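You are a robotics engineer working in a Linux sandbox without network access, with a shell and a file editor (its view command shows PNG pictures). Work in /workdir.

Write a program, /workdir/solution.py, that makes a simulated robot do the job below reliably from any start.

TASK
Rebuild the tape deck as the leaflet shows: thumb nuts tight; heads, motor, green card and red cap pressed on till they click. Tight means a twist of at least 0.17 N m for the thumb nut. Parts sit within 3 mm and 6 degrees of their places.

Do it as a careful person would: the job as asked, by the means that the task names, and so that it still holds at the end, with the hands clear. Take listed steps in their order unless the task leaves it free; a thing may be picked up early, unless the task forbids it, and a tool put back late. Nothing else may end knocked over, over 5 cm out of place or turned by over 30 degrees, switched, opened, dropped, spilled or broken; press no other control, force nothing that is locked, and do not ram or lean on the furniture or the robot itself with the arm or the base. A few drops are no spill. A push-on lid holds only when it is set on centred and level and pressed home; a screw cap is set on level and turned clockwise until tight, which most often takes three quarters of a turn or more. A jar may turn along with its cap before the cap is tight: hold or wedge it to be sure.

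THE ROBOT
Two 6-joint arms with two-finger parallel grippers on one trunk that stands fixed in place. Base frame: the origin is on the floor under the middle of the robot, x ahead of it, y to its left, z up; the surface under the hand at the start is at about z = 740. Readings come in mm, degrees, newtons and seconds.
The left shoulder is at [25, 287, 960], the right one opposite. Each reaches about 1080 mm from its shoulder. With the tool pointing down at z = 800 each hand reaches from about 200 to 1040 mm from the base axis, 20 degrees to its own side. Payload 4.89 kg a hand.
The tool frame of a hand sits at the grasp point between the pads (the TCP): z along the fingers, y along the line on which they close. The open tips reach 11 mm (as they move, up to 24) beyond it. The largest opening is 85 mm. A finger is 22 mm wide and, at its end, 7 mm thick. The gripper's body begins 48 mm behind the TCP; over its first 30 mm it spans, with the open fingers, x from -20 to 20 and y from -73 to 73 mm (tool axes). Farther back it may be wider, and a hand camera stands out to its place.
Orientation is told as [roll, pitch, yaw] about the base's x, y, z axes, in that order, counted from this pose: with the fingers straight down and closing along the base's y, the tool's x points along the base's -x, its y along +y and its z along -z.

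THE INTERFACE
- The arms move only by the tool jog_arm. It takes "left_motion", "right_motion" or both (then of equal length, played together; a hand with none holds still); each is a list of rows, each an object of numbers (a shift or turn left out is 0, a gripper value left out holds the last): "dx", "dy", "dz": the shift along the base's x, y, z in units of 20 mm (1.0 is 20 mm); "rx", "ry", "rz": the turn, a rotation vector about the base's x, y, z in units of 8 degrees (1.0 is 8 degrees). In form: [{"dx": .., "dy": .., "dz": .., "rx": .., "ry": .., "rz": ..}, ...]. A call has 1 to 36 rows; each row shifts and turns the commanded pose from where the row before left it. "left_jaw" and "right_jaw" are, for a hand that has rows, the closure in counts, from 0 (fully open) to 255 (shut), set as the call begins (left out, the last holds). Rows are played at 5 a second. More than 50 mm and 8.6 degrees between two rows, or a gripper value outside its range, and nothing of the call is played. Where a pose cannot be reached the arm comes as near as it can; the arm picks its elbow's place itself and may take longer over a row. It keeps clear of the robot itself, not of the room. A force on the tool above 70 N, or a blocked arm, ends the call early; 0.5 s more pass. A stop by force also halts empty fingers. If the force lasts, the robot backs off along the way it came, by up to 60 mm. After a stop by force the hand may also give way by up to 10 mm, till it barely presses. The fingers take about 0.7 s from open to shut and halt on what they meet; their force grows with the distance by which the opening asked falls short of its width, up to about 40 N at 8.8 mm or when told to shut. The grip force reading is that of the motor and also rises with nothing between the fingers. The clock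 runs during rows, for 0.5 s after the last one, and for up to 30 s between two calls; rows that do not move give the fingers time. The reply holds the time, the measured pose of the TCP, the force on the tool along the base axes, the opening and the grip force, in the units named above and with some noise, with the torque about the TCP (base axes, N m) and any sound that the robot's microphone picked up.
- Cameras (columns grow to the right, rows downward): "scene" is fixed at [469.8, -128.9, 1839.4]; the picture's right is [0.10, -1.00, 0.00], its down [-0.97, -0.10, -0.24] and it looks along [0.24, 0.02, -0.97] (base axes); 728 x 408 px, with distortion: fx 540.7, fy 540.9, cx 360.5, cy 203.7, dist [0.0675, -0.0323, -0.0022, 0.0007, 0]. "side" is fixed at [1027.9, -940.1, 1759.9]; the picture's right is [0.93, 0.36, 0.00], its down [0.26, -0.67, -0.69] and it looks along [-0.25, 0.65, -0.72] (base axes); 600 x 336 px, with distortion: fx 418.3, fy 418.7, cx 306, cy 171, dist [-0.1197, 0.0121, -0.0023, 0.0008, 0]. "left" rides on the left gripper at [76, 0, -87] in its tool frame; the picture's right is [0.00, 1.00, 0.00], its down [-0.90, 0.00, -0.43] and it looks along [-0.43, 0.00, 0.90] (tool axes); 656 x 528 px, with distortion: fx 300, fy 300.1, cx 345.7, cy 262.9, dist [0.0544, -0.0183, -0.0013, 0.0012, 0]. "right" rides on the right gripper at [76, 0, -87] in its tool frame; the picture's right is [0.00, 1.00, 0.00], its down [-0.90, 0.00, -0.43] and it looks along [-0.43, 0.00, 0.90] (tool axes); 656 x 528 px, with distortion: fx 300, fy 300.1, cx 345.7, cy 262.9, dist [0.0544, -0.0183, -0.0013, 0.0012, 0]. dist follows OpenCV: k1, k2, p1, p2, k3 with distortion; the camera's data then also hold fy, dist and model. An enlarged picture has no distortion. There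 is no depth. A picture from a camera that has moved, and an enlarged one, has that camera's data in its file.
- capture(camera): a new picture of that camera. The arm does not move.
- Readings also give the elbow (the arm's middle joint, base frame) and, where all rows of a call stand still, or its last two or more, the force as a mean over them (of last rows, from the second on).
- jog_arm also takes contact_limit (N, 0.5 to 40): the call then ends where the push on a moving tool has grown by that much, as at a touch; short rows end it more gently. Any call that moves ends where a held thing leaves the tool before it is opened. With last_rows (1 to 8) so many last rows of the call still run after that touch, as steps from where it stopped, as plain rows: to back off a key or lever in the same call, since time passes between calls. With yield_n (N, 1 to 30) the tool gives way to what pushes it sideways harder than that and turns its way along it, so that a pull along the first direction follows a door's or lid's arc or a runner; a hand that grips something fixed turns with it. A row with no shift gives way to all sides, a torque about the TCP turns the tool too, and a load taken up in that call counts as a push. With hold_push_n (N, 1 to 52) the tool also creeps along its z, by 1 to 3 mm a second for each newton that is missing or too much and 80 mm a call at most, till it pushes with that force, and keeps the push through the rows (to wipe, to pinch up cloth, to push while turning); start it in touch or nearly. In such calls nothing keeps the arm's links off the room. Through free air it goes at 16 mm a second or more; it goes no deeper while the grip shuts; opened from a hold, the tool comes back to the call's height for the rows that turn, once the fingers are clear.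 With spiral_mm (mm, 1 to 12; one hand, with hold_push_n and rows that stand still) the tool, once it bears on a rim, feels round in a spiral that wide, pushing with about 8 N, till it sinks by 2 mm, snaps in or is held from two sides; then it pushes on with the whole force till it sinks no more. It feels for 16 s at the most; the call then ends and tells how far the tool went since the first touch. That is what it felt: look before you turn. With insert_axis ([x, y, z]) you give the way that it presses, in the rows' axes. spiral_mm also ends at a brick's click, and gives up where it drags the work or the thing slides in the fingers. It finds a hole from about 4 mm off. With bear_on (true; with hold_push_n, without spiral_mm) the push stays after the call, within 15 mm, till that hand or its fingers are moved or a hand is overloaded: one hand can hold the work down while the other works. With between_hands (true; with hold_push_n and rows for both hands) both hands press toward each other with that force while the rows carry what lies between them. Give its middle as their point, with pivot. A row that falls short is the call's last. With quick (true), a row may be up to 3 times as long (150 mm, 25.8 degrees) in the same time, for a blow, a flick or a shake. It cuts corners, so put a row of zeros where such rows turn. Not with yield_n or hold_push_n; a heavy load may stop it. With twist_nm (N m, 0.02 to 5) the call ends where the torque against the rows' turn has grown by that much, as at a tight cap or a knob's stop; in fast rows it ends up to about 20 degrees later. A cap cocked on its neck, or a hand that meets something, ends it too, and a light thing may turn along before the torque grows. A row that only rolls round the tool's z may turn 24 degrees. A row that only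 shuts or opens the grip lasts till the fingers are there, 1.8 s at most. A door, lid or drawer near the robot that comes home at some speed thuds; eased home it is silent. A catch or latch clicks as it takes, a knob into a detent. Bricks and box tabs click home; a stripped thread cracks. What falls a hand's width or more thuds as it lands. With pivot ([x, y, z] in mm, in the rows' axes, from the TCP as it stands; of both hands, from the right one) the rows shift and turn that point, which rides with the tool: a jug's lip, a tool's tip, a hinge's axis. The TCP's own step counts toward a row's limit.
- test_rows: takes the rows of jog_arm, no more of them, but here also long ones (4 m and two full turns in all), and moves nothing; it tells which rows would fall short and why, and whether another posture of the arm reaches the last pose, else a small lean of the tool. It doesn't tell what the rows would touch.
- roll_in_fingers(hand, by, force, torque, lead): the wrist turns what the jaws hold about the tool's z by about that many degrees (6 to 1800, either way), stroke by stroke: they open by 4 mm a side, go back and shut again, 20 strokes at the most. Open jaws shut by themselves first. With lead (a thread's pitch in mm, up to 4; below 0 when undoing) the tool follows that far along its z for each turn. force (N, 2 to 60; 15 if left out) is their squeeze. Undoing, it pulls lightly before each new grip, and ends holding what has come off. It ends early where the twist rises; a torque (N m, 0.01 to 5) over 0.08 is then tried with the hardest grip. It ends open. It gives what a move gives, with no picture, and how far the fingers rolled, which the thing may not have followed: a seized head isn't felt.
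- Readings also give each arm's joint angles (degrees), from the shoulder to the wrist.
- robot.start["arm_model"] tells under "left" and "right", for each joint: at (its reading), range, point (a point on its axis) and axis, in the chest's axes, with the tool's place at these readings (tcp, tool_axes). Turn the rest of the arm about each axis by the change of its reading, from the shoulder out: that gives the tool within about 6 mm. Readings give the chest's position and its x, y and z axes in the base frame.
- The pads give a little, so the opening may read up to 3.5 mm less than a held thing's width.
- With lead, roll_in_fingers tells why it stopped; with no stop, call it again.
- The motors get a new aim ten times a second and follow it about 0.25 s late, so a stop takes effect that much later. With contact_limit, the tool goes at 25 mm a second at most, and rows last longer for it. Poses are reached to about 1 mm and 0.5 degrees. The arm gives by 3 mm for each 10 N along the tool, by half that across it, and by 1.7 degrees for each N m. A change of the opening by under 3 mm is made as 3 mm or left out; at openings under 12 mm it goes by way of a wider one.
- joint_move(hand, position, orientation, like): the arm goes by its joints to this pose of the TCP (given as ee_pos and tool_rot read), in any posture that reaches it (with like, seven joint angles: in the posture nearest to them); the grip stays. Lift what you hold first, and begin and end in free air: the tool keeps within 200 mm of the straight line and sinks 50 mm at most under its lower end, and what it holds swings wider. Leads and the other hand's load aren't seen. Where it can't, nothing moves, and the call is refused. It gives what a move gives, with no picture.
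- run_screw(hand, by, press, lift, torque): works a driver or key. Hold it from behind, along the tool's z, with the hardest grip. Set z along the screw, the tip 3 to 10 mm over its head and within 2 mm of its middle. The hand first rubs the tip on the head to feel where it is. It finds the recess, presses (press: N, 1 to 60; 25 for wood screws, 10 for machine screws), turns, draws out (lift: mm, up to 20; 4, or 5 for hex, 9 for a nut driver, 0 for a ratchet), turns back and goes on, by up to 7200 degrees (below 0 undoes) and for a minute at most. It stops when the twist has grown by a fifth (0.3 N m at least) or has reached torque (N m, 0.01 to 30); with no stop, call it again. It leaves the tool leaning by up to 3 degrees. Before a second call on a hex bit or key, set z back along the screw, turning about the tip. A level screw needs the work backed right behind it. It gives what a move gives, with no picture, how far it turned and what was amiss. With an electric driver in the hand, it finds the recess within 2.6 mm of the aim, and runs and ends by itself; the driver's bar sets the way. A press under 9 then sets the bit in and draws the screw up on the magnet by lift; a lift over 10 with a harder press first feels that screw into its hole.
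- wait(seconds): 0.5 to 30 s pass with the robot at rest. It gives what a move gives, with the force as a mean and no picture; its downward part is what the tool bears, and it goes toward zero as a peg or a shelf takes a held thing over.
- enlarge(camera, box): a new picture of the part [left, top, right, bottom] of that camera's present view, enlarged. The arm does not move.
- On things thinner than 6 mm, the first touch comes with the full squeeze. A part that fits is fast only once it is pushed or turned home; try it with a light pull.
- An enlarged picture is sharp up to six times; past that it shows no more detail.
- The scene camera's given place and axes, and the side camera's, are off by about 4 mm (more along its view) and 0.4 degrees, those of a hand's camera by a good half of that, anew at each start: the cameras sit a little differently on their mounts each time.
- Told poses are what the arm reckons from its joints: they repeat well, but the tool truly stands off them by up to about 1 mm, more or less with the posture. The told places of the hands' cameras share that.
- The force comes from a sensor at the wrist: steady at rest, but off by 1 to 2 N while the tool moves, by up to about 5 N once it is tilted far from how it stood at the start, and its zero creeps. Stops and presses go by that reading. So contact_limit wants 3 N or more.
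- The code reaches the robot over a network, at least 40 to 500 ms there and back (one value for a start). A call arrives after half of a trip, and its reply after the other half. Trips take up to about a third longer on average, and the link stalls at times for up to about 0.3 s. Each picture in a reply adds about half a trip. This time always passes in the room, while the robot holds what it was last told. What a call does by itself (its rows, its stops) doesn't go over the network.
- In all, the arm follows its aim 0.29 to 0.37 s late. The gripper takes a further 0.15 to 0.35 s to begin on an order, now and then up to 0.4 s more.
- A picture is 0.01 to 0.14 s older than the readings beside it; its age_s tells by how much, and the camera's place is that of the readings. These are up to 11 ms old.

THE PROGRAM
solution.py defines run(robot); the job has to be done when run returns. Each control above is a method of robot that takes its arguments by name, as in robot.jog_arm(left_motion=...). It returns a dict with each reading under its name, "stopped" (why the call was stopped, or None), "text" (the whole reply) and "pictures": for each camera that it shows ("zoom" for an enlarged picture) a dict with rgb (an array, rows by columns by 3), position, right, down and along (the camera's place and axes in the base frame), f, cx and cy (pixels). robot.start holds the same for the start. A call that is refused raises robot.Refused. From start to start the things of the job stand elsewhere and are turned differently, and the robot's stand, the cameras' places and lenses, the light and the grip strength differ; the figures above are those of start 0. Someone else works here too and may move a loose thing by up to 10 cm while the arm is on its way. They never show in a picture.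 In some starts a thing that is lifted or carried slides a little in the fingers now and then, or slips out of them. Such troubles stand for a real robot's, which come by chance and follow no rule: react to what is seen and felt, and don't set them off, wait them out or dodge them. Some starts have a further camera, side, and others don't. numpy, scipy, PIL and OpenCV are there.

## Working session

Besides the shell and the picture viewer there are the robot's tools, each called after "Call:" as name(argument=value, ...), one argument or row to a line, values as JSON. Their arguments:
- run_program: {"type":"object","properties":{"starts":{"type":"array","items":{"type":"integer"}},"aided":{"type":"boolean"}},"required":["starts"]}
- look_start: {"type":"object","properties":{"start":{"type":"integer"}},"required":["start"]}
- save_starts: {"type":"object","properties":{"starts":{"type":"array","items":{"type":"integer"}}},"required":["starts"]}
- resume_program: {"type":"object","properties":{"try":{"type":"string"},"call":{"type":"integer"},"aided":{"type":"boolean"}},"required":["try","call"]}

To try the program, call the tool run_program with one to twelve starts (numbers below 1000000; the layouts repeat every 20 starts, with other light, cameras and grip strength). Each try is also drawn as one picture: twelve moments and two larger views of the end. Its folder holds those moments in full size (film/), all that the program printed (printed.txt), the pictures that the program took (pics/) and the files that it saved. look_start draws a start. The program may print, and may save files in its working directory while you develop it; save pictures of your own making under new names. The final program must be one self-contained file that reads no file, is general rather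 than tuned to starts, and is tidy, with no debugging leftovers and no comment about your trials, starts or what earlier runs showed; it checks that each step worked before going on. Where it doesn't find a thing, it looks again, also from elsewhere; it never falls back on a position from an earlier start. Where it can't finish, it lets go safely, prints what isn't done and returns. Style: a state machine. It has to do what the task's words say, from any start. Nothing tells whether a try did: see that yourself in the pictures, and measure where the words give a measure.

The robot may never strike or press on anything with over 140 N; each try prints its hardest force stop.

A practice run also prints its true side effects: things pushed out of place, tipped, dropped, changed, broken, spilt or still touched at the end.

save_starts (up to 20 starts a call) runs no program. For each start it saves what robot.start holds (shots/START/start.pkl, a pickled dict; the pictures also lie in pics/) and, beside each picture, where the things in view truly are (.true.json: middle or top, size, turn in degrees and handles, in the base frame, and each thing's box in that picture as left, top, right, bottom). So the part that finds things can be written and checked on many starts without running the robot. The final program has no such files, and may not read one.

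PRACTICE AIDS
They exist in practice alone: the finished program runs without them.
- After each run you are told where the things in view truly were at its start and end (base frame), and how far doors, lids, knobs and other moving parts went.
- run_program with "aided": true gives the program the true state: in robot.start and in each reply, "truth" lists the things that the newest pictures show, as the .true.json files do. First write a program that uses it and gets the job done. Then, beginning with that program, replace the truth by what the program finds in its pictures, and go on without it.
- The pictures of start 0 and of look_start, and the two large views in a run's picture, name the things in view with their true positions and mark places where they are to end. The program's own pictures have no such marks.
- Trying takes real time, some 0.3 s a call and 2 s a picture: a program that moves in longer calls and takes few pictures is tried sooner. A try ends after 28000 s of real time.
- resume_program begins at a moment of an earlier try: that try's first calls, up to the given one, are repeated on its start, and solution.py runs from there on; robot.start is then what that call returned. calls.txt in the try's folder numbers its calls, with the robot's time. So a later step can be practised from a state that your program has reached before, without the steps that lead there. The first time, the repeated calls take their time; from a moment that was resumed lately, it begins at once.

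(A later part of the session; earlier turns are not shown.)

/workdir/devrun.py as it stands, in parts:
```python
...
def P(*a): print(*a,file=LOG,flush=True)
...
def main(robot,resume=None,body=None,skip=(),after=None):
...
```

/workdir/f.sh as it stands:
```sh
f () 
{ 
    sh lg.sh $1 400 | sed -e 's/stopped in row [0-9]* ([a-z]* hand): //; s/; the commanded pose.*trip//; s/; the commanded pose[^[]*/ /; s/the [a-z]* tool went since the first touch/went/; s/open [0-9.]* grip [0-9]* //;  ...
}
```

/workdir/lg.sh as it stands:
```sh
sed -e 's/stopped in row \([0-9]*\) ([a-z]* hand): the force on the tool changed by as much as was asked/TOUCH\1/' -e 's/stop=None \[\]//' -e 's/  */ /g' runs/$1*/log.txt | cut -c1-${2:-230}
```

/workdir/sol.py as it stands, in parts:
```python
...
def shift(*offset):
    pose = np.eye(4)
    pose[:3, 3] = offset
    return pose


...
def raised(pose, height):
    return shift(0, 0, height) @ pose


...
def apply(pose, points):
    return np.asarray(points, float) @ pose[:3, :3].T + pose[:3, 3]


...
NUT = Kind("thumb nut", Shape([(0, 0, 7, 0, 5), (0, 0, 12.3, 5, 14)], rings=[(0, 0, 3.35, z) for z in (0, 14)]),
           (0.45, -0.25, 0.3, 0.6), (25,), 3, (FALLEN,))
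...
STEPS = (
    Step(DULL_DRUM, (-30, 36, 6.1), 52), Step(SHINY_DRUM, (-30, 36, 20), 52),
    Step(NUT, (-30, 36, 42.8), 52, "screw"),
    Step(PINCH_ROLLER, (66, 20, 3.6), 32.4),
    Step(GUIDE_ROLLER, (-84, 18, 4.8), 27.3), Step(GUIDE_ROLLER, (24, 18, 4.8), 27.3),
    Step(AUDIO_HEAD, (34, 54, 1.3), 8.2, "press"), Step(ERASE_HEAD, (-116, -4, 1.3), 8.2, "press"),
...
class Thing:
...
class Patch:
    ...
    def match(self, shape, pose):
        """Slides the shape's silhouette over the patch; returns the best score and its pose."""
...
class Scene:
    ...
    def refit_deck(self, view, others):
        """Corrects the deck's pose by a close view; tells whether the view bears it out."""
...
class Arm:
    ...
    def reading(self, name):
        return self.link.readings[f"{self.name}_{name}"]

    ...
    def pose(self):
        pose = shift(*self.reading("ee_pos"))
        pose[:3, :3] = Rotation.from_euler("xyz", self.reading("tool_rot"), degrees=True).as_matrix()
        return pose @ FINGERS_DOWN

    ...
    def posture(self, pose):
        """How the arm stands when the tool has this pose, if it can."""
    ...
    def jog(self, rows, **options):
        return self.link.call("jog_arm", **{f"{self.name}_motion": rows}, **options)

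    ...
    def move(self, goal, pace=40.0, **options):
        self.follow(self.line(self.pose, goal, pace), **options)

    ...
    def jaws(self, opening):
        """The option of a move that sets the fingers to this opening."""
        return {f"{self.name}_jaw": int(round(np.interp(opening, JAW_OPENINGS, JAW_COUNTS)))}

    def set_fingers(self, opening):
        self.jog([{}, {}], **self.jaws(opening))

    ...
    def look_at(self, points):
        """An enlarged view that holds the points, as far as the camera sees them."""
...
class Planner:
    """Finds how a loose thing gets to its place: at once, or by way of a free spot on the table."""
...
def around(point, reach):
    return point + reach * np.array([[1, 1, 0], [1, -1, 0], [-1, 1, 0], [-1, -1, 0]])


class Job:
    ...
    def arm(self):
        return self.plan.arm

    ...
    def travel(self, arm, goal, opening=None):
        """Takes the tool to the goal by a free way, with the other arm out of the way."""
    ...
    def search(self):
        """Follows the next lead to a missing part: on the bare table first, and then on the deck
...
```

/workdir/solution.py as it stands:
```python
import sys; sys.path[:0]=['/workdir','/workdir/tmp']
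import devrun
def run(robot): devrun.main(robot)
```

Call:
run_program(
  starts=[104,106,107,108,109,110,111,112,113,114],
)

```text
start 104: the program ran to its end; ended at 1462 s after 561 calls; force stops 0; side effects: none; picture: runs/034_start104/film.png
truly, at the start (base frame, mm): deck chassis middle [725.0, -44.0, 779.0], turned -86.0 degrees; dull drum half middle [1012.0, 240.0, 752.0], turned -17.0 degrees; shiny drum half middle [553.0, -340.0, 751.0], turned -13.0 degrees; large cam gear middle [821.0, 435.0, 749.0], turned 70.0 degrees; reel table middle [974.0, -367.0, 751.0], turned -70.0 degrees; reel table middle [775.0, 281.0, 751.0], turned 158.0 degrees; idler gear middle [887.0, -98.0, 748.0], turned -58.0 degrees; small gear middle [662.0, 354.0, 748.0], turned 134.0 degrees; guide roller middle [689.0, -227.0, 750.0], turned -89.0 degrees; guide roller middle [726.0, 226.0, 750.0], turned -103.0 degrees; pinch roller middle [608.0, -243.0, 751.0], turned -172.0 degrees; bridge bar middle [570.0, -31.0, 744.0], turned -86.0 degrees; roller cap middle [678.0, 172.0, 745.0], turned -109.0 degrees; loading motor middle [687.0, -446.0, 752.0], turned -108.0 degrees; erase head middle [614.0, 132.0, 747.0], turned -47.0 degrees; audio head middle [756.0, -241.0, 748.0], turned 47.0 degrees
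truly, at the end (base frame, mm): deck chassis middle [725.0, -43.0, 779.0], turned -86.0 degrees; dull drum half middle [759.0, -11.0, 782.0], turned -27.0 degrees; shiny drum half middle [759.0, -11.0, 795.0], turned 7.0 degrees; large cam gear middle [675.0, -146.0, 775.0], turned 44.0 degrees; reel table middle [665.0, 19.0, 777.0], turned -96.0 degrees; reel table middle [671.0, -71.0, 777.0], turned 133.0 degrees; idler gear middle [668.0, -27.0, 774.0], turned 22.0 degrees; small gear middle [715.0, -149.0, 774.0], turned 108.0 degrees; guide roller middle [745.0, -66.0, 779.0], turned -10.0 degrees; guide roller middle [737.0, 42.0, 779.0], turned -174.0 degrees; pinch roller middle [750.0, -108.0, 779.0], turned -138.0 degrees; bridge bar middle [807.0, -38.0, 804.0], turned -86.0 degrees; roller cap middle [750.0, -108.0, 796.0], turned -59.0 degrees; loading motor middle [755.0, -151.0, 783.0], turned -11.0 degrees; erase head middle [713.0, 72.0, 779.0], turned 94.0 degrees; audio head middle [782.0, -73.0, 778.0], turned 94.0 degrees
The tape deck is rebuilt.

start 106: the program ran to its end; ended at 1299 s after 533 calls; force stops 0; side effects: none; picture: runs/034_start106/film.png
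truly, at the start (base frame, mm): deck chassis middle [690.0, -16.0, 779.0], turned -90.0 degrees; dull drum half middle [788.0, 240.0, 752.0], turned 0.0 degrees; shiny drum half middle [823.0, -300.0, 751.0], turned -135.0 degrees; large cam gear middle [868.0, 288.0, 749.0], turned -106.0 degrees; reel table middle [820.0, -196.0, 751.0], turned 77.0 degrees; reel table middle [539.0, 160.0, 751.0], turned -1.0 degrees; idler gear middle [629.0, -350.0, 748.0], turned -149.0 degrees; small gear middle [828.0, 86.0, 748.0], turned 41.0 degrees; guide roller middle [672.0, -282.0, 750.0], turned -98.0 degrees; guide roller middle [750.0, 170.0, 750.0], turned 135.0 degrees; pinch roller middle [761.0, -200.0, 751.0], turned 69.0 degrees; bridge bar middle [511.0, -162.0, 744.0], turned -90.0 degrees; roller cap middle [492.0, 115.0, 745.0], turned 85.0 degrees; loading motor middle [805.0, -447.0, 752.0], turned -87.0 degrees; erase head middle [549.0, 269.0, 747.0], turned -112.0 degrees; audio head middle [900.0, -381.0, 748.0], turned 107.0 degrees
truly, at the end (base frame, mm): deck chassis middle [691.0, -16.0, 779.0], turned -89.0 degrees; dull drum half middle [727.0, 15.0, 782.0], turned 121.0 degrees; shiny drum half middle [727.0, 15.0, 795.0], turned -104.0 degrees; large cam gear middle [634.0, -114.0, 775.0], turned -105.0 degrees; reel table middle [634.0, 50.0, 777.0], turned 92.0 degrees; reel table middle [635.0, -40.0, 777.0], turned -32.0 degrees; idler gear middle [635.0, 5.0, 774.0], turned -133.0 degrees; small gear middle [675.0, -120.0, 774.0], turned 10.0 degrees; guide roller middle [709.0, -39.0, 779.0], turned -22.0 degrees; guide roller middle [708.0, 68.0, 779.0], turned 106.0 degrees; pinch roller middle [712.0, -81.0, 779.0], turned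 39.0 degrees; bridge bar middle [773.0, -14.0, 804.0], turned 91.0 degrees; roller cap middle [712.0, -81.0, 796.0], turned 144.0 degrees; loading motor middle [714.0, -125.0, 783.0], turned -122.0 degrees; erase head middle [686.0, 100.0, 779.0], turned -89.0 degrees; audio head middle [745.0, -49.0, 779.0], turned 91.0 degrees
The tape deck is rebuilt.

start 107: the program ran to its end; ended at 1382 s after 529 calls; force stops 0; side effects: none; picture: runs/034_start107/film.png
truly, at the start (base frame, mm): deck chassis middle [712.0, 22.0, 779.0], turned -1.0 degrees; dull drum half middle [573.0, 367.0, 752.0], turned 114.0 degrees; shiny drum half middle [579.0, -324.0, 751.0], turned -83.0 degrees; large cam gear middle [880.0, 261.0, 749.0], turned 68.0 degrees; reel table middle [473.0, -204.0, 751.0], turned -118.0 degrees; reel table middle [698.0, 316.0, 751.0], turned -46.0 degrees; idler gear middle [809.0, -242.0, 748.0], turned 36.0 degrees; small gear middle [718.0, 206.0, 748.0], turned 21.0 degrees; guide roller middle [870.0, -224.0, 750.0], turned -39.0 degrees; guide roller middle [789.0, 313.0, 750.0], turned -36.0 degrees; pinch roller middle [875.0, -290.0, 751.0], turned -137.0 degrees; bridge bar middle [540.0, -14.0, 744.0], turned -88.0 degrees; roller cap middle [483.0, 129.0, 745.0], turned 53.0 degrees; loading motor middle [686.0, -365.0, 752.0], turned -101.0 degrees; erase head middle [802.0, 376.0, 747.0], turned -55.0 degrees; audio head middle [668.0, -194.0, 748.0], turned -66.0 degrees
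truly, at the end (base frame, mm): deck chassis middle [712.0, 23.0, 779.0], turned -1.0 degrees; dull drum half middle [683.0, 59.0, 782.0], turned -142.0 degrees; shiny drum half middle [682.0, 59.0, 795.0], turned -53.0 degrees; large cam gear middle [809.0, -37.0, 775.0], turned 128.0 degrees; reel table middle [645.0, -32.0, 777.0], turned -119.0 degrees; reel table middle [735.0, -34.0, 777.0], turned -77.0 degrees; idler gear middle [690.0, -33.0, 774.0], turned 66.0 degrees; small gear middle [816.0, 4.0, 774.0], turned -55.0 degrees; guide roller middle [736.0, 40.0, 779.0], turned -54.0 degrees; guide roller middle [628.0, 41.0, 779.0], turned -51.0 degrees; pinch roller middle [778.0, 42.0, 779.0], turned -78.0 degrees; bridge bar middle [713.0, 105.0, 804.0], turned 0.0 degrees; roller cap middle [778.0, 42.0, 796.0], turned -20.0 degrees; loading motor middle [822.0, 44.0, 783.0], turned -150.0 degrees; erase head middle [596.0, 20.0, 779.0], turned 179.0 degrees; audio head middle [746.0, 76.0, 779.0], turned 0.0 degrees
The tape deck is rebuilt.

start 108: the program ran to its end; ended at 1442 s after 537 calls; force stops 0; side effects: none; picture: runs/034_start108/film.png
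truly, at the start (base frame, mm): deck chassis middle [688.0, 76.0, 779.0], turned -87.0 degrees; dull drum half middle [835.0, 463.0, 752.0], turned -24.0 degrees; shiny drum half middle [884.0, -264.0, 751.0], turned 48.0 degrees; large cam gear middle [501.0, 397.0, 749.0], turned -31.0 degrees; reel table middle [637.0, -298.0, 751.0], turned -70.0 degrees; reel table middle [627.0, 282.0, 751.0], turned -99.0 degrees; idler gear middle [770.0, -120.0, 748.0], turned -67.0 degrees; small gear middle [697.0, 298.0, 748.0], turned -79.0 degrees; guide roller middle [556.0, -167.0, 750.0], turned -17.0 degrees; guide roller middle [836.0, 7.0, 750.0], turned 69.0 degrees; pinch roller middle [589.0, -143.0, 751.0], turned -83.0 degrees; bridge bar middle [549.0, 133.0, 744.0], turned -85.0 degrees; roller cap middle [502.0, 263.0, 745.0], turned -20.0 degrees; loading motor middle [783.0, -373.0, 752.0], turned 65.0 degrees; erase head middle [693.0, 350.0, 747.0], turned -134.0 degrees; audio head middle [491.0, 139.0, 748.0], turned -40.0 degrees
truly, at the end (base frame, mm): deck chassis middle [688.0, 77.0, 779.0], turned -87.0 degrees; dull drum half middle [722.0, 108.0, 782.0], turned 175.0 degrees; shiny drum half middle [722.0, 109.0, 795.0], turned 82.0 degrees; large cam gear middle [635.0, -24.0, 775.0], turned -29.0 degrees; reel table middle [628.0, 139.0, 777.0], turned -112.0 degrees; reel table middle [633.0, 50.0, 777.0], turned -126.0 degrees; idler gear middle [630.0, 95.0, 774.0], turned -20.0 degrees; small gear middle [676.0, -28.0, 774.0], turned -107.0 degrees; guide roller middle [707.0, 53.0, 779.0], turned -14.0 degrees; guide roller middle [701.0, 161.0, 779.0], turned 132.0 degrees; pinch roller middle [711.0, 12.0, 779.0], turned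 -140.0 degrees; bridge bar middle [769.0, 81.0, 804.0], turned 93.0 degrees; roller cap middle [711.0, 12.0, 796.0], turned -3.0 degrees; loading motor middle [715.0, -32.0, 783.0], turned -151.0 degrees; erase head middle [677.0, 192.0, 778.0], turned -87.0 degrees; audio head middle [743.0, 46.0, 778.0], turned -87.0 degrees
The tape deck is rebuilt.

start 109: the program ran to its end; ended at 1665 s after 591 calls; force stops 0; side effects: none; picture: runs/034_start109/film.png
truly, at the start (base frame, mm): deck chassis middle [736.0, -113.0, 779.0], turned -88.0 degrees; dull drum half middle [937.0, 295.0, 752.0], turned 160.0 degrees; shiny drum half middle [775.0, -312.0, 751.0], turned -84.0 degrees; large cam gear middle [567.0, 117.0, 749.0], turned -165.0 degrees; reel table middle [855.0, -398.0, 751.0], turned 100.0 degrees; reel table middle [530.0, -117.0, 751.0], turned -122.0 degrees; idler gear middle [648.0, -414.0, 748.0], turned 131.0 degrees; small gear middle [895.0, 202.0, 748.0], turned -55.0 degrees; guide roller middle [847.0, -316.0, 750.0], turned -45.0 degrees; guide roller middle [758.0, 192.0, 750.0], turned 19.0 degrees; pinch roller middle [882.0, -99.0, 751.0], turned 132.0 degrees; bridge bar middle [599.0, -131.0, 744.0], turned -86.0 degrees; roller cap middle [819.0, 82.0, 745.0], turned -166.0 degrees; loading motor middle [538.0, -228.0, 752.0], turned 125.0 degrees; erase head middle [544.0, -15.0, 747.0], turned -141.0 degrees; audio head middle [670.0, -326.0, 748.0], turned 28.0 degrees
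truly, at the end (base frame, mm): deck chassis middle [736.0, -112.0, 779.0], turned -88.0 degrees; dull drum half middle [771.0, -81.0, 782.0], turned -93.0 degrees; shiny drum half middle [771.0, -81.0, 795.0], turned -66.0 degrees; large cam gear middle [682.0, -212.0, 775.0], turned -163.0 degrees; reel table middle [678.0, -48.0, 777.0], turned 42.0 degrees; reel table middle [681.0, -138.0, 777.0], turned -90.0 degrees; idler gear middle [679.0, -93.0, 774.0], turned -167.0 degrees; small gear middle [723.0, -217.0, 774.0], turned -53.0 degrees; guide roller middle [755.0, -135.0, 779.0], turned -117.0 degrees; guide roller middle [751.0, -27.0, 779.0], turned -54.0 degrees; pinch roller middle [759.0, -177.0, 779.0], turned 134.0 degrees; bridge bar middle [818.0, -109.0, 804.0], turned -88.0 degrees; roller cap middle [759.0, -177.0, 796.0], turned -118.0 degrees; loading motor middle [763.0, -221.0, 783.0], turned -22.0 degrees; erase head middle [727.0, 4.0, 778.0], turned -88.0 degrees; audio head middle [791.0, -144.0, 778.0], turned 92.0 degrees
The tape deck is rebuilt.

start 110: the program ran to its end; ended at 1550 s after 621 calls; force stops 0; side effects: none; picture: runs/034_start110/film.png
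truly, at the start (base frame, mm): deck chassis middle [723.0, -21.0, 779.0], turned -79.0 degrees; dull drum half middle [677.0, 205.0, 752.0], turned -118.0 degrees; shiny drum half middle [526.0, -484.0, 751.0], turned 67.0 degrees; large cam gear middle [545.0, 223.0, 749.0], turned -107.0 degrees; reel table middle [577.0, -308.0, 751.0], turned 98.0 degrees; reel table middle [625.0, 339.0, 751.0], turned -110.0 degrees; idler gear middle [631.0, -471.0, 748.0], turned -77.0 degrees; small gear middle [816.0, 301.0, 748.0], turned 161.0 degrees; guide roller middle [670.0, -399.0, 750.0], turned 129.0 degrees; guide roller middle [809.0, 173.0, 750.0], turned -23.0 degrees; pinch roller middle [815.0, -440.0, 751.0], turned 69.0 degrees; bridge bar middle [536.0, 43.0, 744.0], turned -90.0 degrees; roller cap middle [817.0, 253.0, 745.0], turned 129.0 degrees; loading motor middle [605.0, -247.0, 752.0], turned -79.0 degrees; erase head middle [478.0, -44.0, 747.0], turned -19.0 degrees; audio head middle [660.0, -276.0, 748.0], turned -37.0 degrees
truly, at the end (base frame, mm): deck chassis middle [723.0, -21.0, 779.0], turned -78.0 degrees; dull drum half middle [752.0, 16.0, 782.0], turned -1.0 degrees; shiny drum half middle [752.0, 16.0, 795.0], turned 94.0 degrees; large cam gear middle [686.0, -128.0, 775.0], turned -111.0 degrees; reel table middle [655.0, 32.0, 777.0], turned 64.0 degrees; reel table middle [673.0, -55.0, 777.0], turned -143.0 degrees; idler gear middle [663.0, -11.0, 774.0], turned -5.0 degrees; small gear middle [727.0, -126.0, 774.0], turned 128.0 degrees; guide roller middle [745.0, -40.0, 779.0], turned -159.0 degrees; guide roller middle [723.0, 66.0, 779.0], turned -101.0 degrees; pinch roller middle [755.0, -81.0, 779.0],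 turned 50.0 degrees; bridge bar middle [803.0, -3.0, 804.0], turned 102.0 degrees; roller cap middle [755.0, -81.0, 796.0], turned 171.0 degrees; loading motor middle [766.0, -124.0, 783.0], turned 162.0 degrees; erase head middle [695.0, 92.0, 779.0], turned 102.0 degrees; audio head middle [782.0, -43.0, 779.0], turned -79.0 degrees
The tape deck is rebuilt.

start 111: the program ran to its end; ended at 1522 s after 593 calls; force stops 0; side effects: none; picture: runs/034_start111/film.png
truly, at the start (base frame, mm): deck chassis middle [780.0, 4.0, 779.0], turned -89.0 degrees; dull drum half middle [883.0, 411.0, 752.0], turned -180.0 degrees; shiny drum half middle [999.0, -402.0, 751.0], turned -129.0 degrees; large cam gear middle [1008.0, 303.0, 749.0], turned 58.0 degrees; reel table middle [763.0, -292.0, 751.0], turned -62.0 degrees; reel table middle [584.0, 291.0, 751.0], turned -77.0 degrees; idler gear middle [801.0, -222.0, 748.0], turned 2.0 degrees; small gear middle [675.0, 432.0, 748.0], turned -31.0 degrees; guide roller middle [659.0, -388.0, 750.0], turned 157.0 degrees; guide roller middle [566.0, 13.0, 750.0], turned 149.0 degrees; pinch roller middle [678.0, -300.0, 751.0], turned 141.0 degrees; bridge bar middle [558.0, -173.0, 744.0], turned -91.0 degrees; roller cap middle [529.0, 283.0, 745.0], turned -17.0 degrees; loading motor middle [704.0, -176.0, 752.0], turned 59.0 degrees; erase head middle [668.0, 250.0, 747.0], turned 23.0 degrees; audio head middle [697.0, -388.0, 748.0], turned -165.0 degrees
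truly, at the end (base frame, mm): deck chassis middle [780.0, 4.0, 779.0], turned -89.0 degrees; dull drum half middle [816.0, 35.0, 782.0], turned -74.0 degrees; shiny drum half middle [816.0, 35.0, 795.0], turned -114.0 degrees; large cam gear middle [723.0, -94.0, 775.0], turned 45.0 degrees; reel table middle [723.0, 70.0, 777.0], turned -107.0 degrees; reel table middle [724.0, -20.0, 777.0], turned -107.0 degrees; idler gear middle [724.0, 25.0, 774.0], turned 77.0 degrees; small gear middle [764.0, -100.0, 774.0], turned -60.0 degrees; guide roller middle [798.0, -19.0, 779.0], turned -128.0 degrees; guide roller middle [797.0, 88.0, 779.0], turned 89.0 degrees; pinch roller middle [800.0, -61.0, 779.0], turned 141.0 degrees; bridge bar middle [862.0, 5.0, 804.0], turned -89.0 degrees; roller cap middle [801.0, -61.0, 796.0], turned -2.0 degrees; loading motor middle [803.0, -105.0, 783.0], turned -106.0 degrees; erase head middle [775.0, 120.0, 778.0], turned 90.0 degrees; audio head middle [834.0, -29.0, 778.0], turned 91.0 degrees
The tape deck is rebuilt.

start 112: the program ran to its end; ended at 1474 s after 535 calls; force stops 0; side effects: none; picture: runs/034_start112/film.png
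truly, at the start (base frame, mm): deck chassis middle [648.0, 96.0, 779.0], turned -91.0 degrees; dull drum half middle [568.0, 478.0, 752.0], turned -121.0 degrees; shiny drum half middle [712.0, -126.0, 751.0], turned -83.0 degrees; large cam gear middle [739.0, 357.0, 749.0], turned -37.0 degrees; reel table middle [524.0, -163.0, 751.0], turned -133.0 degrees; reel table middle [493.0, 308.0, 751.0], turned 38.0 degrees; idler gear middle [797.0, -99.0, 748.0], turned -128.0 degrees; small gear middle [805.0, 243.0, 748.0], turned 121.0 degrees; guide roller middle [685.0, -331.0, 750.0], turned 77.0 degrees; guide roller middle [561.0, 368.0, 750.0], turned 113.0 degrees; pinch roller middle [727.0, -223.0, 751.0], turned -148.0 degrees; bridge bar middle [500.0, 24.0, 744.0], turned -85.0 degrees; roller cap middle [771.0, 427.0, 745.0], turned 87.0 degrees; loading motor middle [523.0, -267.0, 752.0], turned 140.0 degrees; erase head middle [650.0, 361.0, 747.0], turned -15.0 degrees; audio head middle [636.0, -129.0, 748.0], turned 37.0 degrees
truly, at the end (base frame, mm): deck chassis middle [648.0, 96.0, 779.0], turned -91.0 degrees; dull drum half middle [685.0, 125.0, 782.0], turned 72.0 degrees; shiny drum half middle [685.0, 125.0, 795.0], turned -84.0 degrees; large cam gear middle [588.0, 0.0, 775.0], turned -68.0 degrees; reel table middle [593.0, 163.0, 777.0], turned -135.0 degrees; reel table middle [591.0, 73.0, 777.0], turned 51.0 degrees; idler gear middle [592.0, 119.0, 774.0], turned -84.0 degrees; small gear middle [628.0, -8.0, 774.0], turned 89.0 degrees; guide roller middle [665.0, 72.0, 779.0], turned 121.0 degrees; guide roller middle [667.0, 180.0, 779.0], turned 37.0 degrees; pinch roller middle [666.0, 30.0, 779.0], turned -150.0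 degrees; bridge bar middle [730.0, 95.0, 804.0], turned 89.0 degrees; roller cap middle [666.0, 30.0, 796.0], turned 161.0 degrees; loading motor middle [667.0, -14.0, 783.0], turned 14.0 degrees; erase head middle [646.0, 212.0, 779.0], turned 89.0 degrees; audio head middle [701.0, 61.0, 778.0], turned 89.0 degrees
The tape deck is rebuilt.

start 113: the program ran to its end; ended at 1346 s after 516 calls; force stops 0; side effects: none; picture: runs/034_start113/film.png
truly, at the start (base frame, mm): deck chassis middle [731.0, -61.0, 779.0], turned -89.0 degrees; dull drum half middle [694.0, 134.0, 752.0], turned -94.0 degrees; shiny drum half middle [507.0, -282.0, 751.0], turned -113.0 degrees; large cam gear middle [848.0, 376.0, 749.0], turned 1.0 degrees; reel table middle [790.0, -280.0, 751.0], turned -5.0 degrees; reel table middle [645.0, 276.0, 751.0], turned 96.0 degrees; idler gear middle [719.0, -405.0, 748.0], turned 97.0 degrees; small gear middle [872.0, 75.0, 748.0], turned -43.0 degrees; guide roller middle [674.0, -384.0, 750.0], turned -172.0 degrees; guide roller middle [820.0, 321.0, 750.0], turned -176.0 degrees; pinch roller middle [500.0, -51.0, 751.0], turned 180.0 degrees; bridge bar middle [573.0, -44.0, 744.0], turned -96.0 degrees; roller cap middle [484.0, 62.0, 745.0], turned 135.0 degrees; loading motor middle [619.0, -247.0, 752.0], turned -165.0 degrees; erase head middle [522.0, 222.0, 747.0], turned 6.0 degrees; audio head middle [672.0, -265.0, 748.0], turned -91.0 degrees
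truly, at the end (base frame, mm): deck chassis middle [731.0, -60.0, 779.0], turned -89.0 degrees; dull drum half middle [767.0, -30.0, 782.0], turned 27.0 degrees; shiny drum half middle [767.0, -29.0, 795.0], turned -97.0 degrees; large cam gear middle [675.0, -159.0, 775.0], turned 2.0 degrees; reel table middle [674.0, 4.0, 777.0], turned -35.0 degrees; reel table middle [676.0, -86.0, 777.0], turned 68.0 degrees; idler gear middle [675.0, -40.0, 774.0], turned 159.0 degrees; small gear middle [716.0, -164.0, 774.0], turned -72.0 degrees; guide roller middle [750.0, -84.0, 779.0], turned -96.0 degrees; guide roller middle [748.0, 24.0, 779.0], turned 110.0 degrees; pinch roller middle [753.0, -126.0, 779.0], turned -179.0 degrees; bridge bar middle [813.0, -59.0, 804.0], turned -89.0 degrees; roller cap middle [753.0, -126.0, 796.0], turned -164.0 degrees; loading motor middle [755.0, -170.0, 783.0], turned 44.0 degrees; erase head middle [725.0, 55.0, 778.0], turned 91.0 degrees; audio head middle [786.0, -93.0, 778.0], turned -89.0 degrees
The tape deck is rebuilt.

start 114: the program ran to its end; ended at 1652 s after 601 calls; force stops 0; side effects: none; picture: runs/034_start114/film.png
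truly, at the start (base frame, mm): deck chassis middle [808.0, -73.0, 779.0], turned -90.0 degrees; dull drum half middle [767.0, 171.0, 752.0], turned 6.0 degrees; shiny drum half middle [904.0, -277.0, 751.0], turned 176.0 degrees; large cam gear middle [785.0, 268.0, 749.0], turned 104.0 degrees; reel table middle [1015.0, -391.0, 751.0], turned -79.0 degrees; reel table middle [1049.0, 238.0, 751.0], turned -146.0 degrees; idler gear middle [686.0, -428.0, 748.0], turned -84.0 degrees; small gear middle [590.0, 173.0, 748.0], turned 125.0 degrees; guide roller middle [780.0, -316.0, 750.0], turned -170.0 degrees; guide roller middle [811.0, 108.0, 750.0], turned -105.0 degrees; pinch roller middle [799.0, -528.0, 751.0], turned 174.0 degrees; bridge bar middle [613.0, -160.0, 744.0], turned 74.0 degrees; roller cap middle [933.0, 75.0, 745.0], turned 36.0 degrees; loading motor middle [826.0, -296.0, 752.0], turned 108.0 degrees; erase head middle [694.0, 201.0, 747.0], turned 156.0 degrees; audio head middle [871.0, -433.0, 748.0], turned -120.0 degrees
truly, at the end (base frame, mm): deck chassis middle [808.0, -73.0, 779.0], turned -90.0 degrees; dull drum half middle [844.0, -42.0, 782.0], turned 127.0 degrees; shiny drum half middle [844.0, -42.0, 795.0], turned 177.0 degrees; large cam gear middle [750.0, -171.0, 775.0], turned 75.0 degrees; reel table middle [752.0, -7.0, 777.0], turned -95.0 degrees; reel table middle [752.0, -97.0, 777.0], turned -175.0 degrees; idler gear middle [752.0, -52.0, 774.0], turned -23.0 degrees; small gear middle [792.0, -177.0, 774.0], turned 125.0 degrees; guide roller middle [827.0, -97.0, 779.0], turned -95.0 degrees; guide roller middle [826.0, 11.0, 779.0], turned 151.0 degrees; pinch roller middle [829.0, -139.0, 779.0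], turned -170.0 degrees; bridge bar middle [890.0, -72.0, 804.0], turned 91.0 degrees; roller cap middle [828.0, -139.0, 796.0], turned 34.0 degrees; loading motor middle [831.0, -183.0, 783.0], turned 150.0 degrees; erase head middle [803.0, 43.0, 778.0], turned 90.0 degrees; audio head middle [862.0, -106.0, 778.0], turned -90.0 degrees
The tape deck is rebuilt.
```

```bash
cd /workdir && cat > scan.py <<'EOF'
import glob,re,sys,numpy as np
for f in sorted(g for p in sys.argv[1:] for g in glob.glob('/workdir/runs/'+p+'*/log.txt')):
    out=[];st=k=c=None;clicks=0;nips=[]
    for l in open(f):
        m=re.match(r'== (\w+) \[(.*?)\] call (\d+)',l)
        if m:
            st,k,c=m.groups()
            if st in('push','retake','find_deck','give_up') or (st=='survey' and c!='0'): out.append(f'{c} {st.upper()} {k}')
            continue
        tag=f'{c} {k[:9] if k else ""}:'
        if 'TROUBLE' in l: out.append(tag+' '+re.sub(r' open [\d.]+ grip.*','',l.strip()[8:])[:70])
        elif 'DOUBT' in l or 'Traceback' in l: out.append(tag+l.strip()[:30])
        elif l.startswith('   spiral'): out.append(tag+' spiral '+(re.search(r'first touch: (\[.*?\])',l) or [0,'?'])[1])
        elif 'SOUND' in l:
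            if 'snap' in l or 'click' in l: clicks+=1
            else: out.append(tag+l.strip()[5:50])
        elif l.startswith('   nipped'): nips.append(re.search(r'M \[.*, (.*?)\]',l)[1]+('' if 'stop=stopped' in l else '!'))
        elif l.startswith('  mount'):
            s=np.array(re.search(r'support \[(.*?)\]',l)[1].split(),float)
            if s.min()<.6: out.append('cal %s'%s)
        elif ' deck change' in l:
            s=float(l.split()[-1])
            if s<.6 and st=='aim': out.append(tag+' deck %.2f'%s)
        elif re.match(r'  #\d+ pre ',l):
            v=np.array(re.search(r'\[(.*?)\]',l)[1].split(),float)
            if np.hypot(*v[:2])>2: out.append(tag+' pre %s'%v)
    print(f.split('/')[-2],'clicks',clicks,'nips',' '.join(nips));[print('    ',o) for o in out]
EOF
python scan.py 034
```

```text
034_start104 clicks 5 nips 0.23! -0.22 -0.18 -0.26
     501 bridge ba:DOUBT 5.679519337068768
034_start106 clicks 5 nips -0.21 -0.25 -0.27
034_start107 clicks 5 nips -0.16 -0.2 -0.15
     274 PUSH red cap
034_start108 clicks 5 nips 0.19! 0.14! -0.19 0.16! -0.2 -0.09
     75 shiny dru: the fingers missed the shiny drum half
034_start109 clicks 5 nips 0.14! -0.19 -0.19 0.22! -0.2
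     cal [0.65 0.62 0.7  0.57 0.71]
     73 shiny dru: there is no shiny drum half that a hand can take
     74 SURVEY shiny drum half
     251 erase hea: the erase head is not where it was seen
     260 erase hea: the fingers missed the erase head
034_start110 clicks 5 nips -0.26 -0.23 -0.24
     97 thumb nut: the left arm was stopped in row 6 (left hand): the held thing left the
     119 thumb nut: 120 ['heard: thud']
     119 thumb nut: the left arm was stopped in row 10 (left hand): the held thing left th
     136 thumb nut: the left arm was stopped in row 20 (left hand): the held thing left th
034_start111 clicks 5 nips -0.17 -0.21 -0.2
     290 PUSH red cap
034_start112 clicks 5 nips -0.21 -0.2 -0.23
     420 large cam: the large cam gear is not where it was seen
034_start113 clicks 5 nips -0.15 -0.2 -0.21
034_start114 clicks 5 nips -0.19 -0.18 0.17! 0.25! -0.21
     136 pinch rol: the fingers missed the pinch roller
     558 thumb nut: pre [ 0.12 -2.78  1.4 ]
```

```bash
cd /workdir && . ./f.sh; f 034_start108 60 135 210 | grep -v -E "held|deck change" ; echo; f 034_start108 470 540 230 | grep -E "==|roll|nip|start|rise"
```

```text
== aim [dull drum half] call 62 t=117
== lower [dull drum half] call 66 t=124
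 entry off [ 0.27 -0.02 51.08 0.12 0.07 0.01] F [0.4, 0.0, -0.7] M [0.0, 0.05, 0.0] 
 lowered off [-0.43 -0.22 -0.22 -0.3 -0.45 0.01] F [0.2, 0.0, 0.7] M [0.01, -0.03, 0.02] stop=TOUCH15 []
 #17 pre [ 0.23 0.24 -0.23] support 0.86
 #19 rise *0.3:0.90 0.4:0.90 0.4:0.90 9.4:0.30
== next_step [dull drum half] call 72 t=133
== approach [shiny drum half] call 72 t=133
 #20 [('shiny dru', 0.92)]
== pick [shiny drum half] call 75 t=144
 plan right 0.0 w38 (884,-264,777 y-0 l0) (722,108,821 y33 l-0) mounts
 gripped F [1.0, -0.3, -0.3] M [0.02, 0.13, 0.0] 
 TROUBLE the fingers missed the shiny drum half F [1.0, -0.3, -0.3] M [0.02, 0.13, 0.0] 
== search [shiny drum half] call 81 t=156
 #21 [('motor_', 0.75), ('idler gea', 0.8), ('shiny dru', 0.92)]
== approach [shiny drum half] call 83 t=158
 #22 [('shiny dru', 0.92)]
== pick [shiny drum half] call 85 t=161
 plan right 1.0 w38 (936,-301,777 y-0 l0) (722,108,821 y33 l-0) mounts
 gripped F [0.3, 0.2, 0.2] M [0.04, 0.05, 0.0] 
== aim [shiny drum half] call 91 t=172
== lower [shiny drum half] call 95 t=177
 entry off [-0.19 0.09 37.46 0.27 -0.06 -0.27] F [0.0, -0.2, -0.9] M [0.03, 0.01, 0.01] 
 lowered off [ 0.01 0.19 -0.04 0.19 -0.11 -0.27] F [-0.8, -1.0, 4.9] M [-0.01, 0.11, 0.01] 
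 #28 pre [-0.29 0.15 -0.04] support 0.84
 #30 rise *0.2:0.79 0.3:0.80 9.4:0.44 9.7:0.44
== next_step [shiny drum half] call 101 t=185
== approach [thumb nut] call 101 t=185
 #31 [('pinch rol', 0.88), ('guide rol', 0.95), ('thumb nut', 0.98)]
== pick [thumb nut] call 103 t=188
 plan right 0.0 w25 (536,-104,766 y30 l-0) (723,109,833 y33 l-0) mounts
 gripped F [0.3, -0.6, 0.4] M [0.06, 0.05, 0.02] 
== aim [thumb nut] call 109 t=198
== lower [thumb nut] call 113 t=202
 entry off [-0.48 -0.09 14.55 0.09 0.41 -0.29] F [0.2, -0.3, -0.9] M [0.03, 0.02, 0.03] 
 lowered off [-0.48 0.01 6.05 -0.39 -0.13 -0.09] F [-0.1, -0.6, 1.6] M [0.07, 0.05, 0.04] stop=TOUCH4 []
== screw [thumb nut] call 117 t=208
 started off [ -0.18 0.51 5.95 -0.31 0.15 -79.99] F [-0.4, -1.4, 5.5] M [-0.01, 0.06, 0.05] 
 rolled off [ -0.08 0.21 3.75 0.65 0.51 -149.69] F [0.3, 0.1, 0.1] M [-0.02, 0.04, 0.0] stop=None ['fingers rolled: 970.0', 'strokes: 6']
 rolled off [ -0.48 -0.09 0.95 1.36 -0.31 -149.69] F [0.5, 0.0, 0.4] M [-0.01, 0.06, 0.01] stop=None ['fingers rolled: 900.0', 'strokes: 6']
 rolled off [ -0.78 0.11 -0.45 0.49 -1.54 -15.79] F [0.1, -0.1, 0.1] M [0.01, 0.02, 0.01] stop=the twist at the wrist rose to the torque asked for ['fingers rolled: 202.0', 'strokes: 4']
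 nipped off [ -0.38 0.21 -0.35 0.58 -1.5 -15.59] F [0.3, -0.2, 0.5] M [0.06, 0.11, 0.19] 
 rolled off [-0.88 -0.29 -0.05 0.61 -1.22 22.11] F [0.2, -0.2, 0.1] M [0.03, 0.02, 0.02] stop=the twist at the wrist rose to the torque asked for ['fingers rolled: 141.0', 'strokes: 4']
 nipped off [-0.68 0.01 -0.05 0.75 -1.23 22.11] F [1.2, 0.3, 0.3] M [-0.05, 0.05, 0.14] 
 rolled off [-0.68 0.11 -0.95 0.83 -1.14 14.71] F [0.5, -0.2, 0.5] M [0.04, 0.09, 0.02] stop=the twist at the wrist rose to the torque asked for ['fingers rolled: 181.0', 'strokes: 4']
 nipped off [-0.58 0.01 -0.95 0.99 -1.04 38.01] F [0.8, -0.2, 0.3] M [0.01, 0.1, -0.19] stop=the torque grew by the amount asked []
 #37 pre [-0.7 0.2 -0.94] support 0.82
 #39 rise *-0.2:1.00 -0.1:1.00 8.6:0.44 8.8:0.43

 #177 rise *0.4:0.90 2.2:0.97 3.0:0.94 4.2:0.83
== next_step [bridge bar] call 477 t=1002
== approach [thumb nut] call 477 t=1002
== pick [thumb nut] call 479 t=1006
== aim [thumb nut] call 485 t=1016
== lower [thumb nut] call 489 t=1021
== screw [thumb nut] call 493 t=1027
 started off [ -0.72 -0.1 5.9 0. -0. -79.72] F [-1.4, 0.6, 6.8] M [-0.04, 0.07, 0.01] 
 rolled off [ -0.42 0. 3.9 0.43 -0.39 -150.02] F [0.2, -0.1, 0.3] M [0.0, 0.04, -0.02] stop=None ['fingers rolled: 970.0', 'strokes: 6']
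 rolled off [ 0.08 0.2 1.3 -0.63 -0.98 -150.22] F [0.2, -0.1, 0.3] M [0.01, 0.05, -0.02] stop=None ['fingers rolled: 900.0', 'strokes: 6']
 rolled off [ -0.62 0.3 1.1 -0.44 -0.25 -23.72] F [0.5, -0.3, 0.7] M [0.07, 0.08, -0.03] stop=the twist at the wrist rose to the torque asked for ['fingers rolled: 208.0', 'strokes: 4']
 nipped off [ -0.52 0.1 1. -0.21 -0.24 -23.12] F [0.2, -0.4, 0.8] M [0.02, 0.08, 0.16] 
 rolled off [-0.62 0.4 1. -0.51 -0.03 31.48] F [0.2, 0.1, 0.4] M [-0.01, 0.07, -0.04] stop=the twist at the wrist rose to the torque asked for ['fingers rolled: 121.0', 'strokes: 4']
 nipped off [-0.52 0.4 0.9 -0.33 0.03 50.88] F [1.0, 0.1, 0.7] M [0.06, 0.12, -0.2] stop=the torque grew by the amount asked []
 #186 rise *-1.7:0.54 1.6:0.18 6.9:0.19 8.3:0.14
== next_step [thumb nut] call 508 t=1234
== approach [thumb nut] call 508 t=1234
== pick [thumb nut] call 511 t=1244
== aim [thumb nut] call 517 t=1254
== lower [thumb nut] call 521 t=1258
== screw [thumb nut] call 523 t=1261
 started off [ 0.06 -0.19 6.33 -0.1 0.04 -80.02] F [-1.0, -1.1, 5.9] M [0.02, 0.1, 0.04] 
 rolled off [ 0.06 0.01 3.43 -0.09 -1.35 -149.52] F [0.8, -0.6, 0.3] M [0.1, 0.09, 0.01] stop=None ['fingers rolled: 970.0', 'strokes: 6']
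 rolled off [ -0.34 -0.19 0.13 0.29 -0.94 -148.72] F [0.5, 0.0, 0.3] M [0.01, 0.06, 0.0] stop=None ['fingers rolled: 900.0', 'strokes: 6']
 rolled off [ -0.14 0.11 -0.37 -0.54 -0.4 -14.83] F [1.1, 0.2, 0.1] M [-0.01, 0.14, 0.02] stop=the twist at the wrist rose to the torque asked for ['fingers rolled: 202.0', 'strokes: 4']
 nipped off [-0.14 0.11 -0.37 -0.27 -0.42 4.57] F [0.8, 0.0, 0.1] M [-0.07, 0.08, -0.09] stop=the torque grew by the amount asked []
 #195 rise *0.3:0.93 0.4:0.93 6.0:0.27 9.1:0.30
== next_step [thumb nut] call 534 t=1432
== finish [] call 534 t=1432
```

```bash
cd /workdir && . ./f.sh; f 034_start104 485 505 210; echo; f 034_start107 258 285 200; echo;  f 034_start109 72 106 600 | head -12; sed -n 15p runs/034_start109/log.txt | cut -c1-900
```

```text
== aim [bridge bar] call 490 t=1039
 #175 held [-25.27 -0.24 24.7 ] change [-0. -0.11 0. -0. -0. -0.04] support 0.84
 #176 deck change [-0.23 -0.28 -0. -0. -0. -0.13] support 0.84
 #177 held [-25.3 -0.16 27.09] change [-0.03 0.08 2.39 -0. -0.24 0.03] support 0.91
 #178 deck change [-0.15 0.13 -0. -0. -0. -0.01] support 0.86
== lower [bridge bar] call 494 t=1043
 entry off [ 0.48 0.43 23.47 -0.04 -0.2 0.07] F [0.7, -0.1, -1.9] M [-0.05, 0.1, -0.03] 
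 lowered off [ 0.38 -0.17 -1.93 0.13 0.21 0.07] F [0.8, 0.5, 0.6] M [0.09, 0.04, -0.03] 
 #179 pre [ 0.52 0.13 -1.87] support 0.91
 #180 deck change [ 0.42 0.18 0.01 -0. 0. 0.18] support 0.68
 #181 rise *5.7:0.86 6.5:0.84 7.1:0.84 7.7:0.84
 DOUBT 5.679519337068768
 #182 deck change [ 0.03 -0.41 -0.01 -0. 0. -0.11] support 0.79
 #183 rise *0.0:0.45 2.3:0.46 3.1:0.46 4.1:0.46
== next_step [bridge bar] call 504 t=1057
== approach [thumb nut] call 504 t=1057
 #184 [('thumb nut', 0.87)]

== aim [red cap] call 258 t=606
 #91 held [ 0.06 0.29 25.9 ] change [ 0.01 0. 0. -0. -0. -0. ] support 0.71
 #92 deck change [ 0.21 -1.3 0. 0. -0. -0.04] support 0.94
 #93 held [ 0.07 0.3 25.9 ] change [ 0.01 0.01 0. -0. -0. 0. ] support 0.68
 #94 deck change [ 0.04 -0.31 0. 0. -0. 0.08] support 0.90
== lower [red cap] call 262 t=611
 entry off [-0.2 -0.19 10.96 -0.05 0.19 0.06] F [0.1, -0.5, 0.0] M [0.07, 0.04, 0.01] 
 lowered off [ 0.1 -0.19 1.56 0.14 -0.17 -0.45] F [0.6, 0.4, 1.1] M [-0.03, 0.09, 0.01] stop=TOUCH5 []
== press [red cap] call 266 t=617
 pushed off [ 0.1 -0.09 1.36 0.05 -0.61 -0.45] F [-1.3, 1.1, 22.3] M [0.01, 0.13, 0.02] 
 pushed off [ 0.3 -0.29 -2.14 -0.12 -0.75 -0.45] F [-2.8, 0.2, 31.2] M [-0.05, 0.14, 0.01] 
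 pushed off [ 0.2 -0.39 -2.24 -0.07 -0.95 -0.45] F [-2.9, 1.8, 40.0] M [-0.01, 0.16, 0.0] 
 #95 deck change [ 0.23 -0.16 0. 0. -0. 0.02] support 0.90
 #96 rise *1.1:0.71 1.2:0.71 6.0:0.23
 #97 pre [ 0.48 -0.52 -2.24] support 0.87
 #98 deck change [ 0.04 0.31 0. 0. -0. -0.03] support 0.92
 #99 rise *1.4:0.83 1.5:0.83 1.7:0.83
== push [red cap] call 274 t=629
 SOUND 278 ['heard: snap']
 pushed top off [1.06 0.35 0.26 0. 0. 0. ] F [-7.1, 3.2, 30.1] M [0.12, 0.24, 0.01] 
 #100 deck change [-0.2 -0.09 0.01 -0. -0. -0.05] support 0.91
 #101 rise *0.0:0.87 0.2:0.90 3.2:0.60
== next_step [red cap] call 281 t=640
== approach [green card] call 281 t=640
 #102 [('green car_', 0.75)]
== pick [green card] call 283 t=646
 plan left 6.6 w40 (567,177,766 y78 l-30) (593,211,761 y30 l65) aside
 gripped F [-0.3, -0.4, 1.8] M [-0.09, -0.03, 0.01] 
 #103 held [-10.79 0.36 28.62] change [-0.52 -0.07 0.29 0.01 -0.01 0.03] support 0.80

 #18 deck change [ 0.22 -0.2 -0. 0. -0. -0.02] support 0.89
 #19 rise *0.1:0.73 0.2:0.72 0.3:0.72 9.5:0.21
== next_step [dull drum half] call 73 t=152
== search [shiny drum half] call 73 t=152
 TROUBLE there is no shiny drum half that a hand can take F [-0.4, 0.6, -1.5] M [-0.08, -0.07, -0.01] stop=None ['2.94 times; it has an f, cx and cy of its own']
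== survey [shiny drum half] call 74 t=154
 [('thumb nut', [930.0, -410.0], 0.93), ('small gea', [894.0, 204.0], 0.78), ('pinch rol', [881.0, -100.0], 0.77), ('thumb nut', [859.0, -568.0], 0.94), ('guide rol', [845.0, -316.0], 1.0), ('white ree', [854.0, -397.0], 0.74), ('red cap', [818.0, 82.0], 0.85), ('thumb nut', [812.0, 257.0], 0.89), ('guide rol', [758.0, 193.0], 0.97), ('guide rol', [844.0, -317.0], 0.95), ('green car_', [698.0, 134
== approach [shiny drum half] call 105 t=198
 #20 [('shiny dru', 0.72)]
   [('thumb nut', [930.0, -411.0], 0.95), ('dull drum', [936.0, 296.0], 0.92), ('small gea', [894.0, 204.0], 0.79), ('pinch rol', [881.0, -101.0], 0.8), ('thumb nut', [859.0, -569.0], 0.93), ('guide rol', [845.0, -316.0], 1.0), ('white ree', [852.0, -399.0], 0.72), ('red cap', [817.0, 82.0], 0.86), ('thumb nut', [811.0, 257.0], 0.9), ('guide rol', [757.0, 193.0], 0.98), ('dull drum', [773.0, -312.0], 0.69), ('green car_', [697.0, 134.0], 0.77), ('audio hea_', [669.0, -325.0], 0.82), ('idler gea', [645.0, -415.0], 0.79), ('bridge ba', [599.0, -130.0], 0.88), ('large cam', [566.0, 117.0], 0.76), ('erase hea_', [542.0, -14.0], 0.85), ('motor_', [536.0, -229.0], 0.94), ('black ree', [528.0, -118.0], 0.79), ('pinch rol_', [726.0, -246.0], 0.45)]
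```

```bash
cd /workdir && ls -t tmp/*.py | head -40 | tr '\n' ' '; grep -l "after=" runs/*/solution.py | head; grep -h "nipped" runs/034_start108/log.txt | tail -2 | cut -c1-600; for f in $(grep -l "after=" runs/*/solution.py | head -1); do cat $f; done
```

```text
tmp/t_cal.py tmp/stat1.py tmp/t_hunt.py tmp/e6.py tmp/t1.py tmp/crop.py tmp/exp_slip.py tmp/e5.py tmp/e4.py tmp/e3.py tmp/exp_flip.py tmp/pl4.py tmp/e2.py tmp/t_cap2.py tmp/t_cap.py tmp/sv2.py tmp/lv.py tmp/e1.py tmp/t_tint2.py tmp/t_tint.py tmp/t_sh.py tmp/wrap.py tmp/pl3.py tmp/t2.py tmp/exp_drop.py tmp/exp_head.py tmp/q.py tmp/t_scene.py tmp/sv.py tmp/pl2.py tmp/stat.py tmp/t_held.py tmp/sol_old.py tmp/sh.py tmp/exp_au.py tmp/g25.py tmp/kn.py tmp/exp_sp.py tmp/gear2.py tmp/gear.py    nipped off [-0.52  0.4   0.9  -0.33  0.03 50.88] open 23.9 grip 35 F [1.0, 0.1, 0.7] M [0.06, 0.12, -0.2] stop=stopped in row 3 (left hand): the torque grew by the amount asked; the commanded pose is now the measured one []
   nipped off [-0.14  0.11 -0.37 -0.27 -0.42  4.57] open 23.9 grip 34 F [0.8, 0.0, 0.1] M [-0.07, 0.08, -0.09] stop=stopped in row 3 (right hand): the torque grew by the amount asked; the commanded pose is now the measured one []
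```

```bash
cd /workdir && cat > tmp/exp_tight.py <<'EOF'
import devrun
from devrun import *
def measure(job):
    sc=job.scene
    for step in [s for s in STEPS if s.fastening=='screw']:
        sc.mounted.remove(step)
        thing=Thing(NUT,sc.deck@shift(*step.place));seat=min(Planner(sc,job.arms,thing,step).seats,key=lambda s:s.cost+abs(s.arm.posture(s.pick).twist)/50)
        sc.mounted.append(step);arm=seat.arm
        job.travel(arm,raised(seat.pick,45),40)
        sc.refit_deck(arm.look_at(around(apply(sc.deck,step.place),45)),[])
        pick=shift(*(apply(sc.deck,step.place)-thing.pose[:3,3]))@seat.pick
        arm.move(raised(pick,10),10);arm.move(pick,5,contact_limit=8);out=[]
        for t in (0.14,0.17,0.20,0.23,0.26):
            arm.jog([{}],**arm.jaws(0));m0=arm.reading('moment')[2];g=arm.reading('grip_force')
            r=arm.jog([{'rz':0.0625}]*20,twist_nm=t)
            out.append('%.2f:%s(%.2f>%.2f)'%(t,r['stopped'].split()[3] if r['stopped'] else 'NO',m0,arm.reading('moment')[2]))
            arm.set_fingers(36)
            if not r['stopped']: break
        P('UNDO',arm.name,'grip %.0f'%g,' '.join(out))
        arm.move(raised(pick,45),20)
EOF
cat > solution.py <<'EOF'
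import sys; sys.path[:0]=['/workdir','/workdir/tmp']
import devrun,exp_tight
def run(robot): devrun.main(robot,skip=tuple(range(3,16)),after=exp_tight.measure)
EOF
```

```text
(no output)
```

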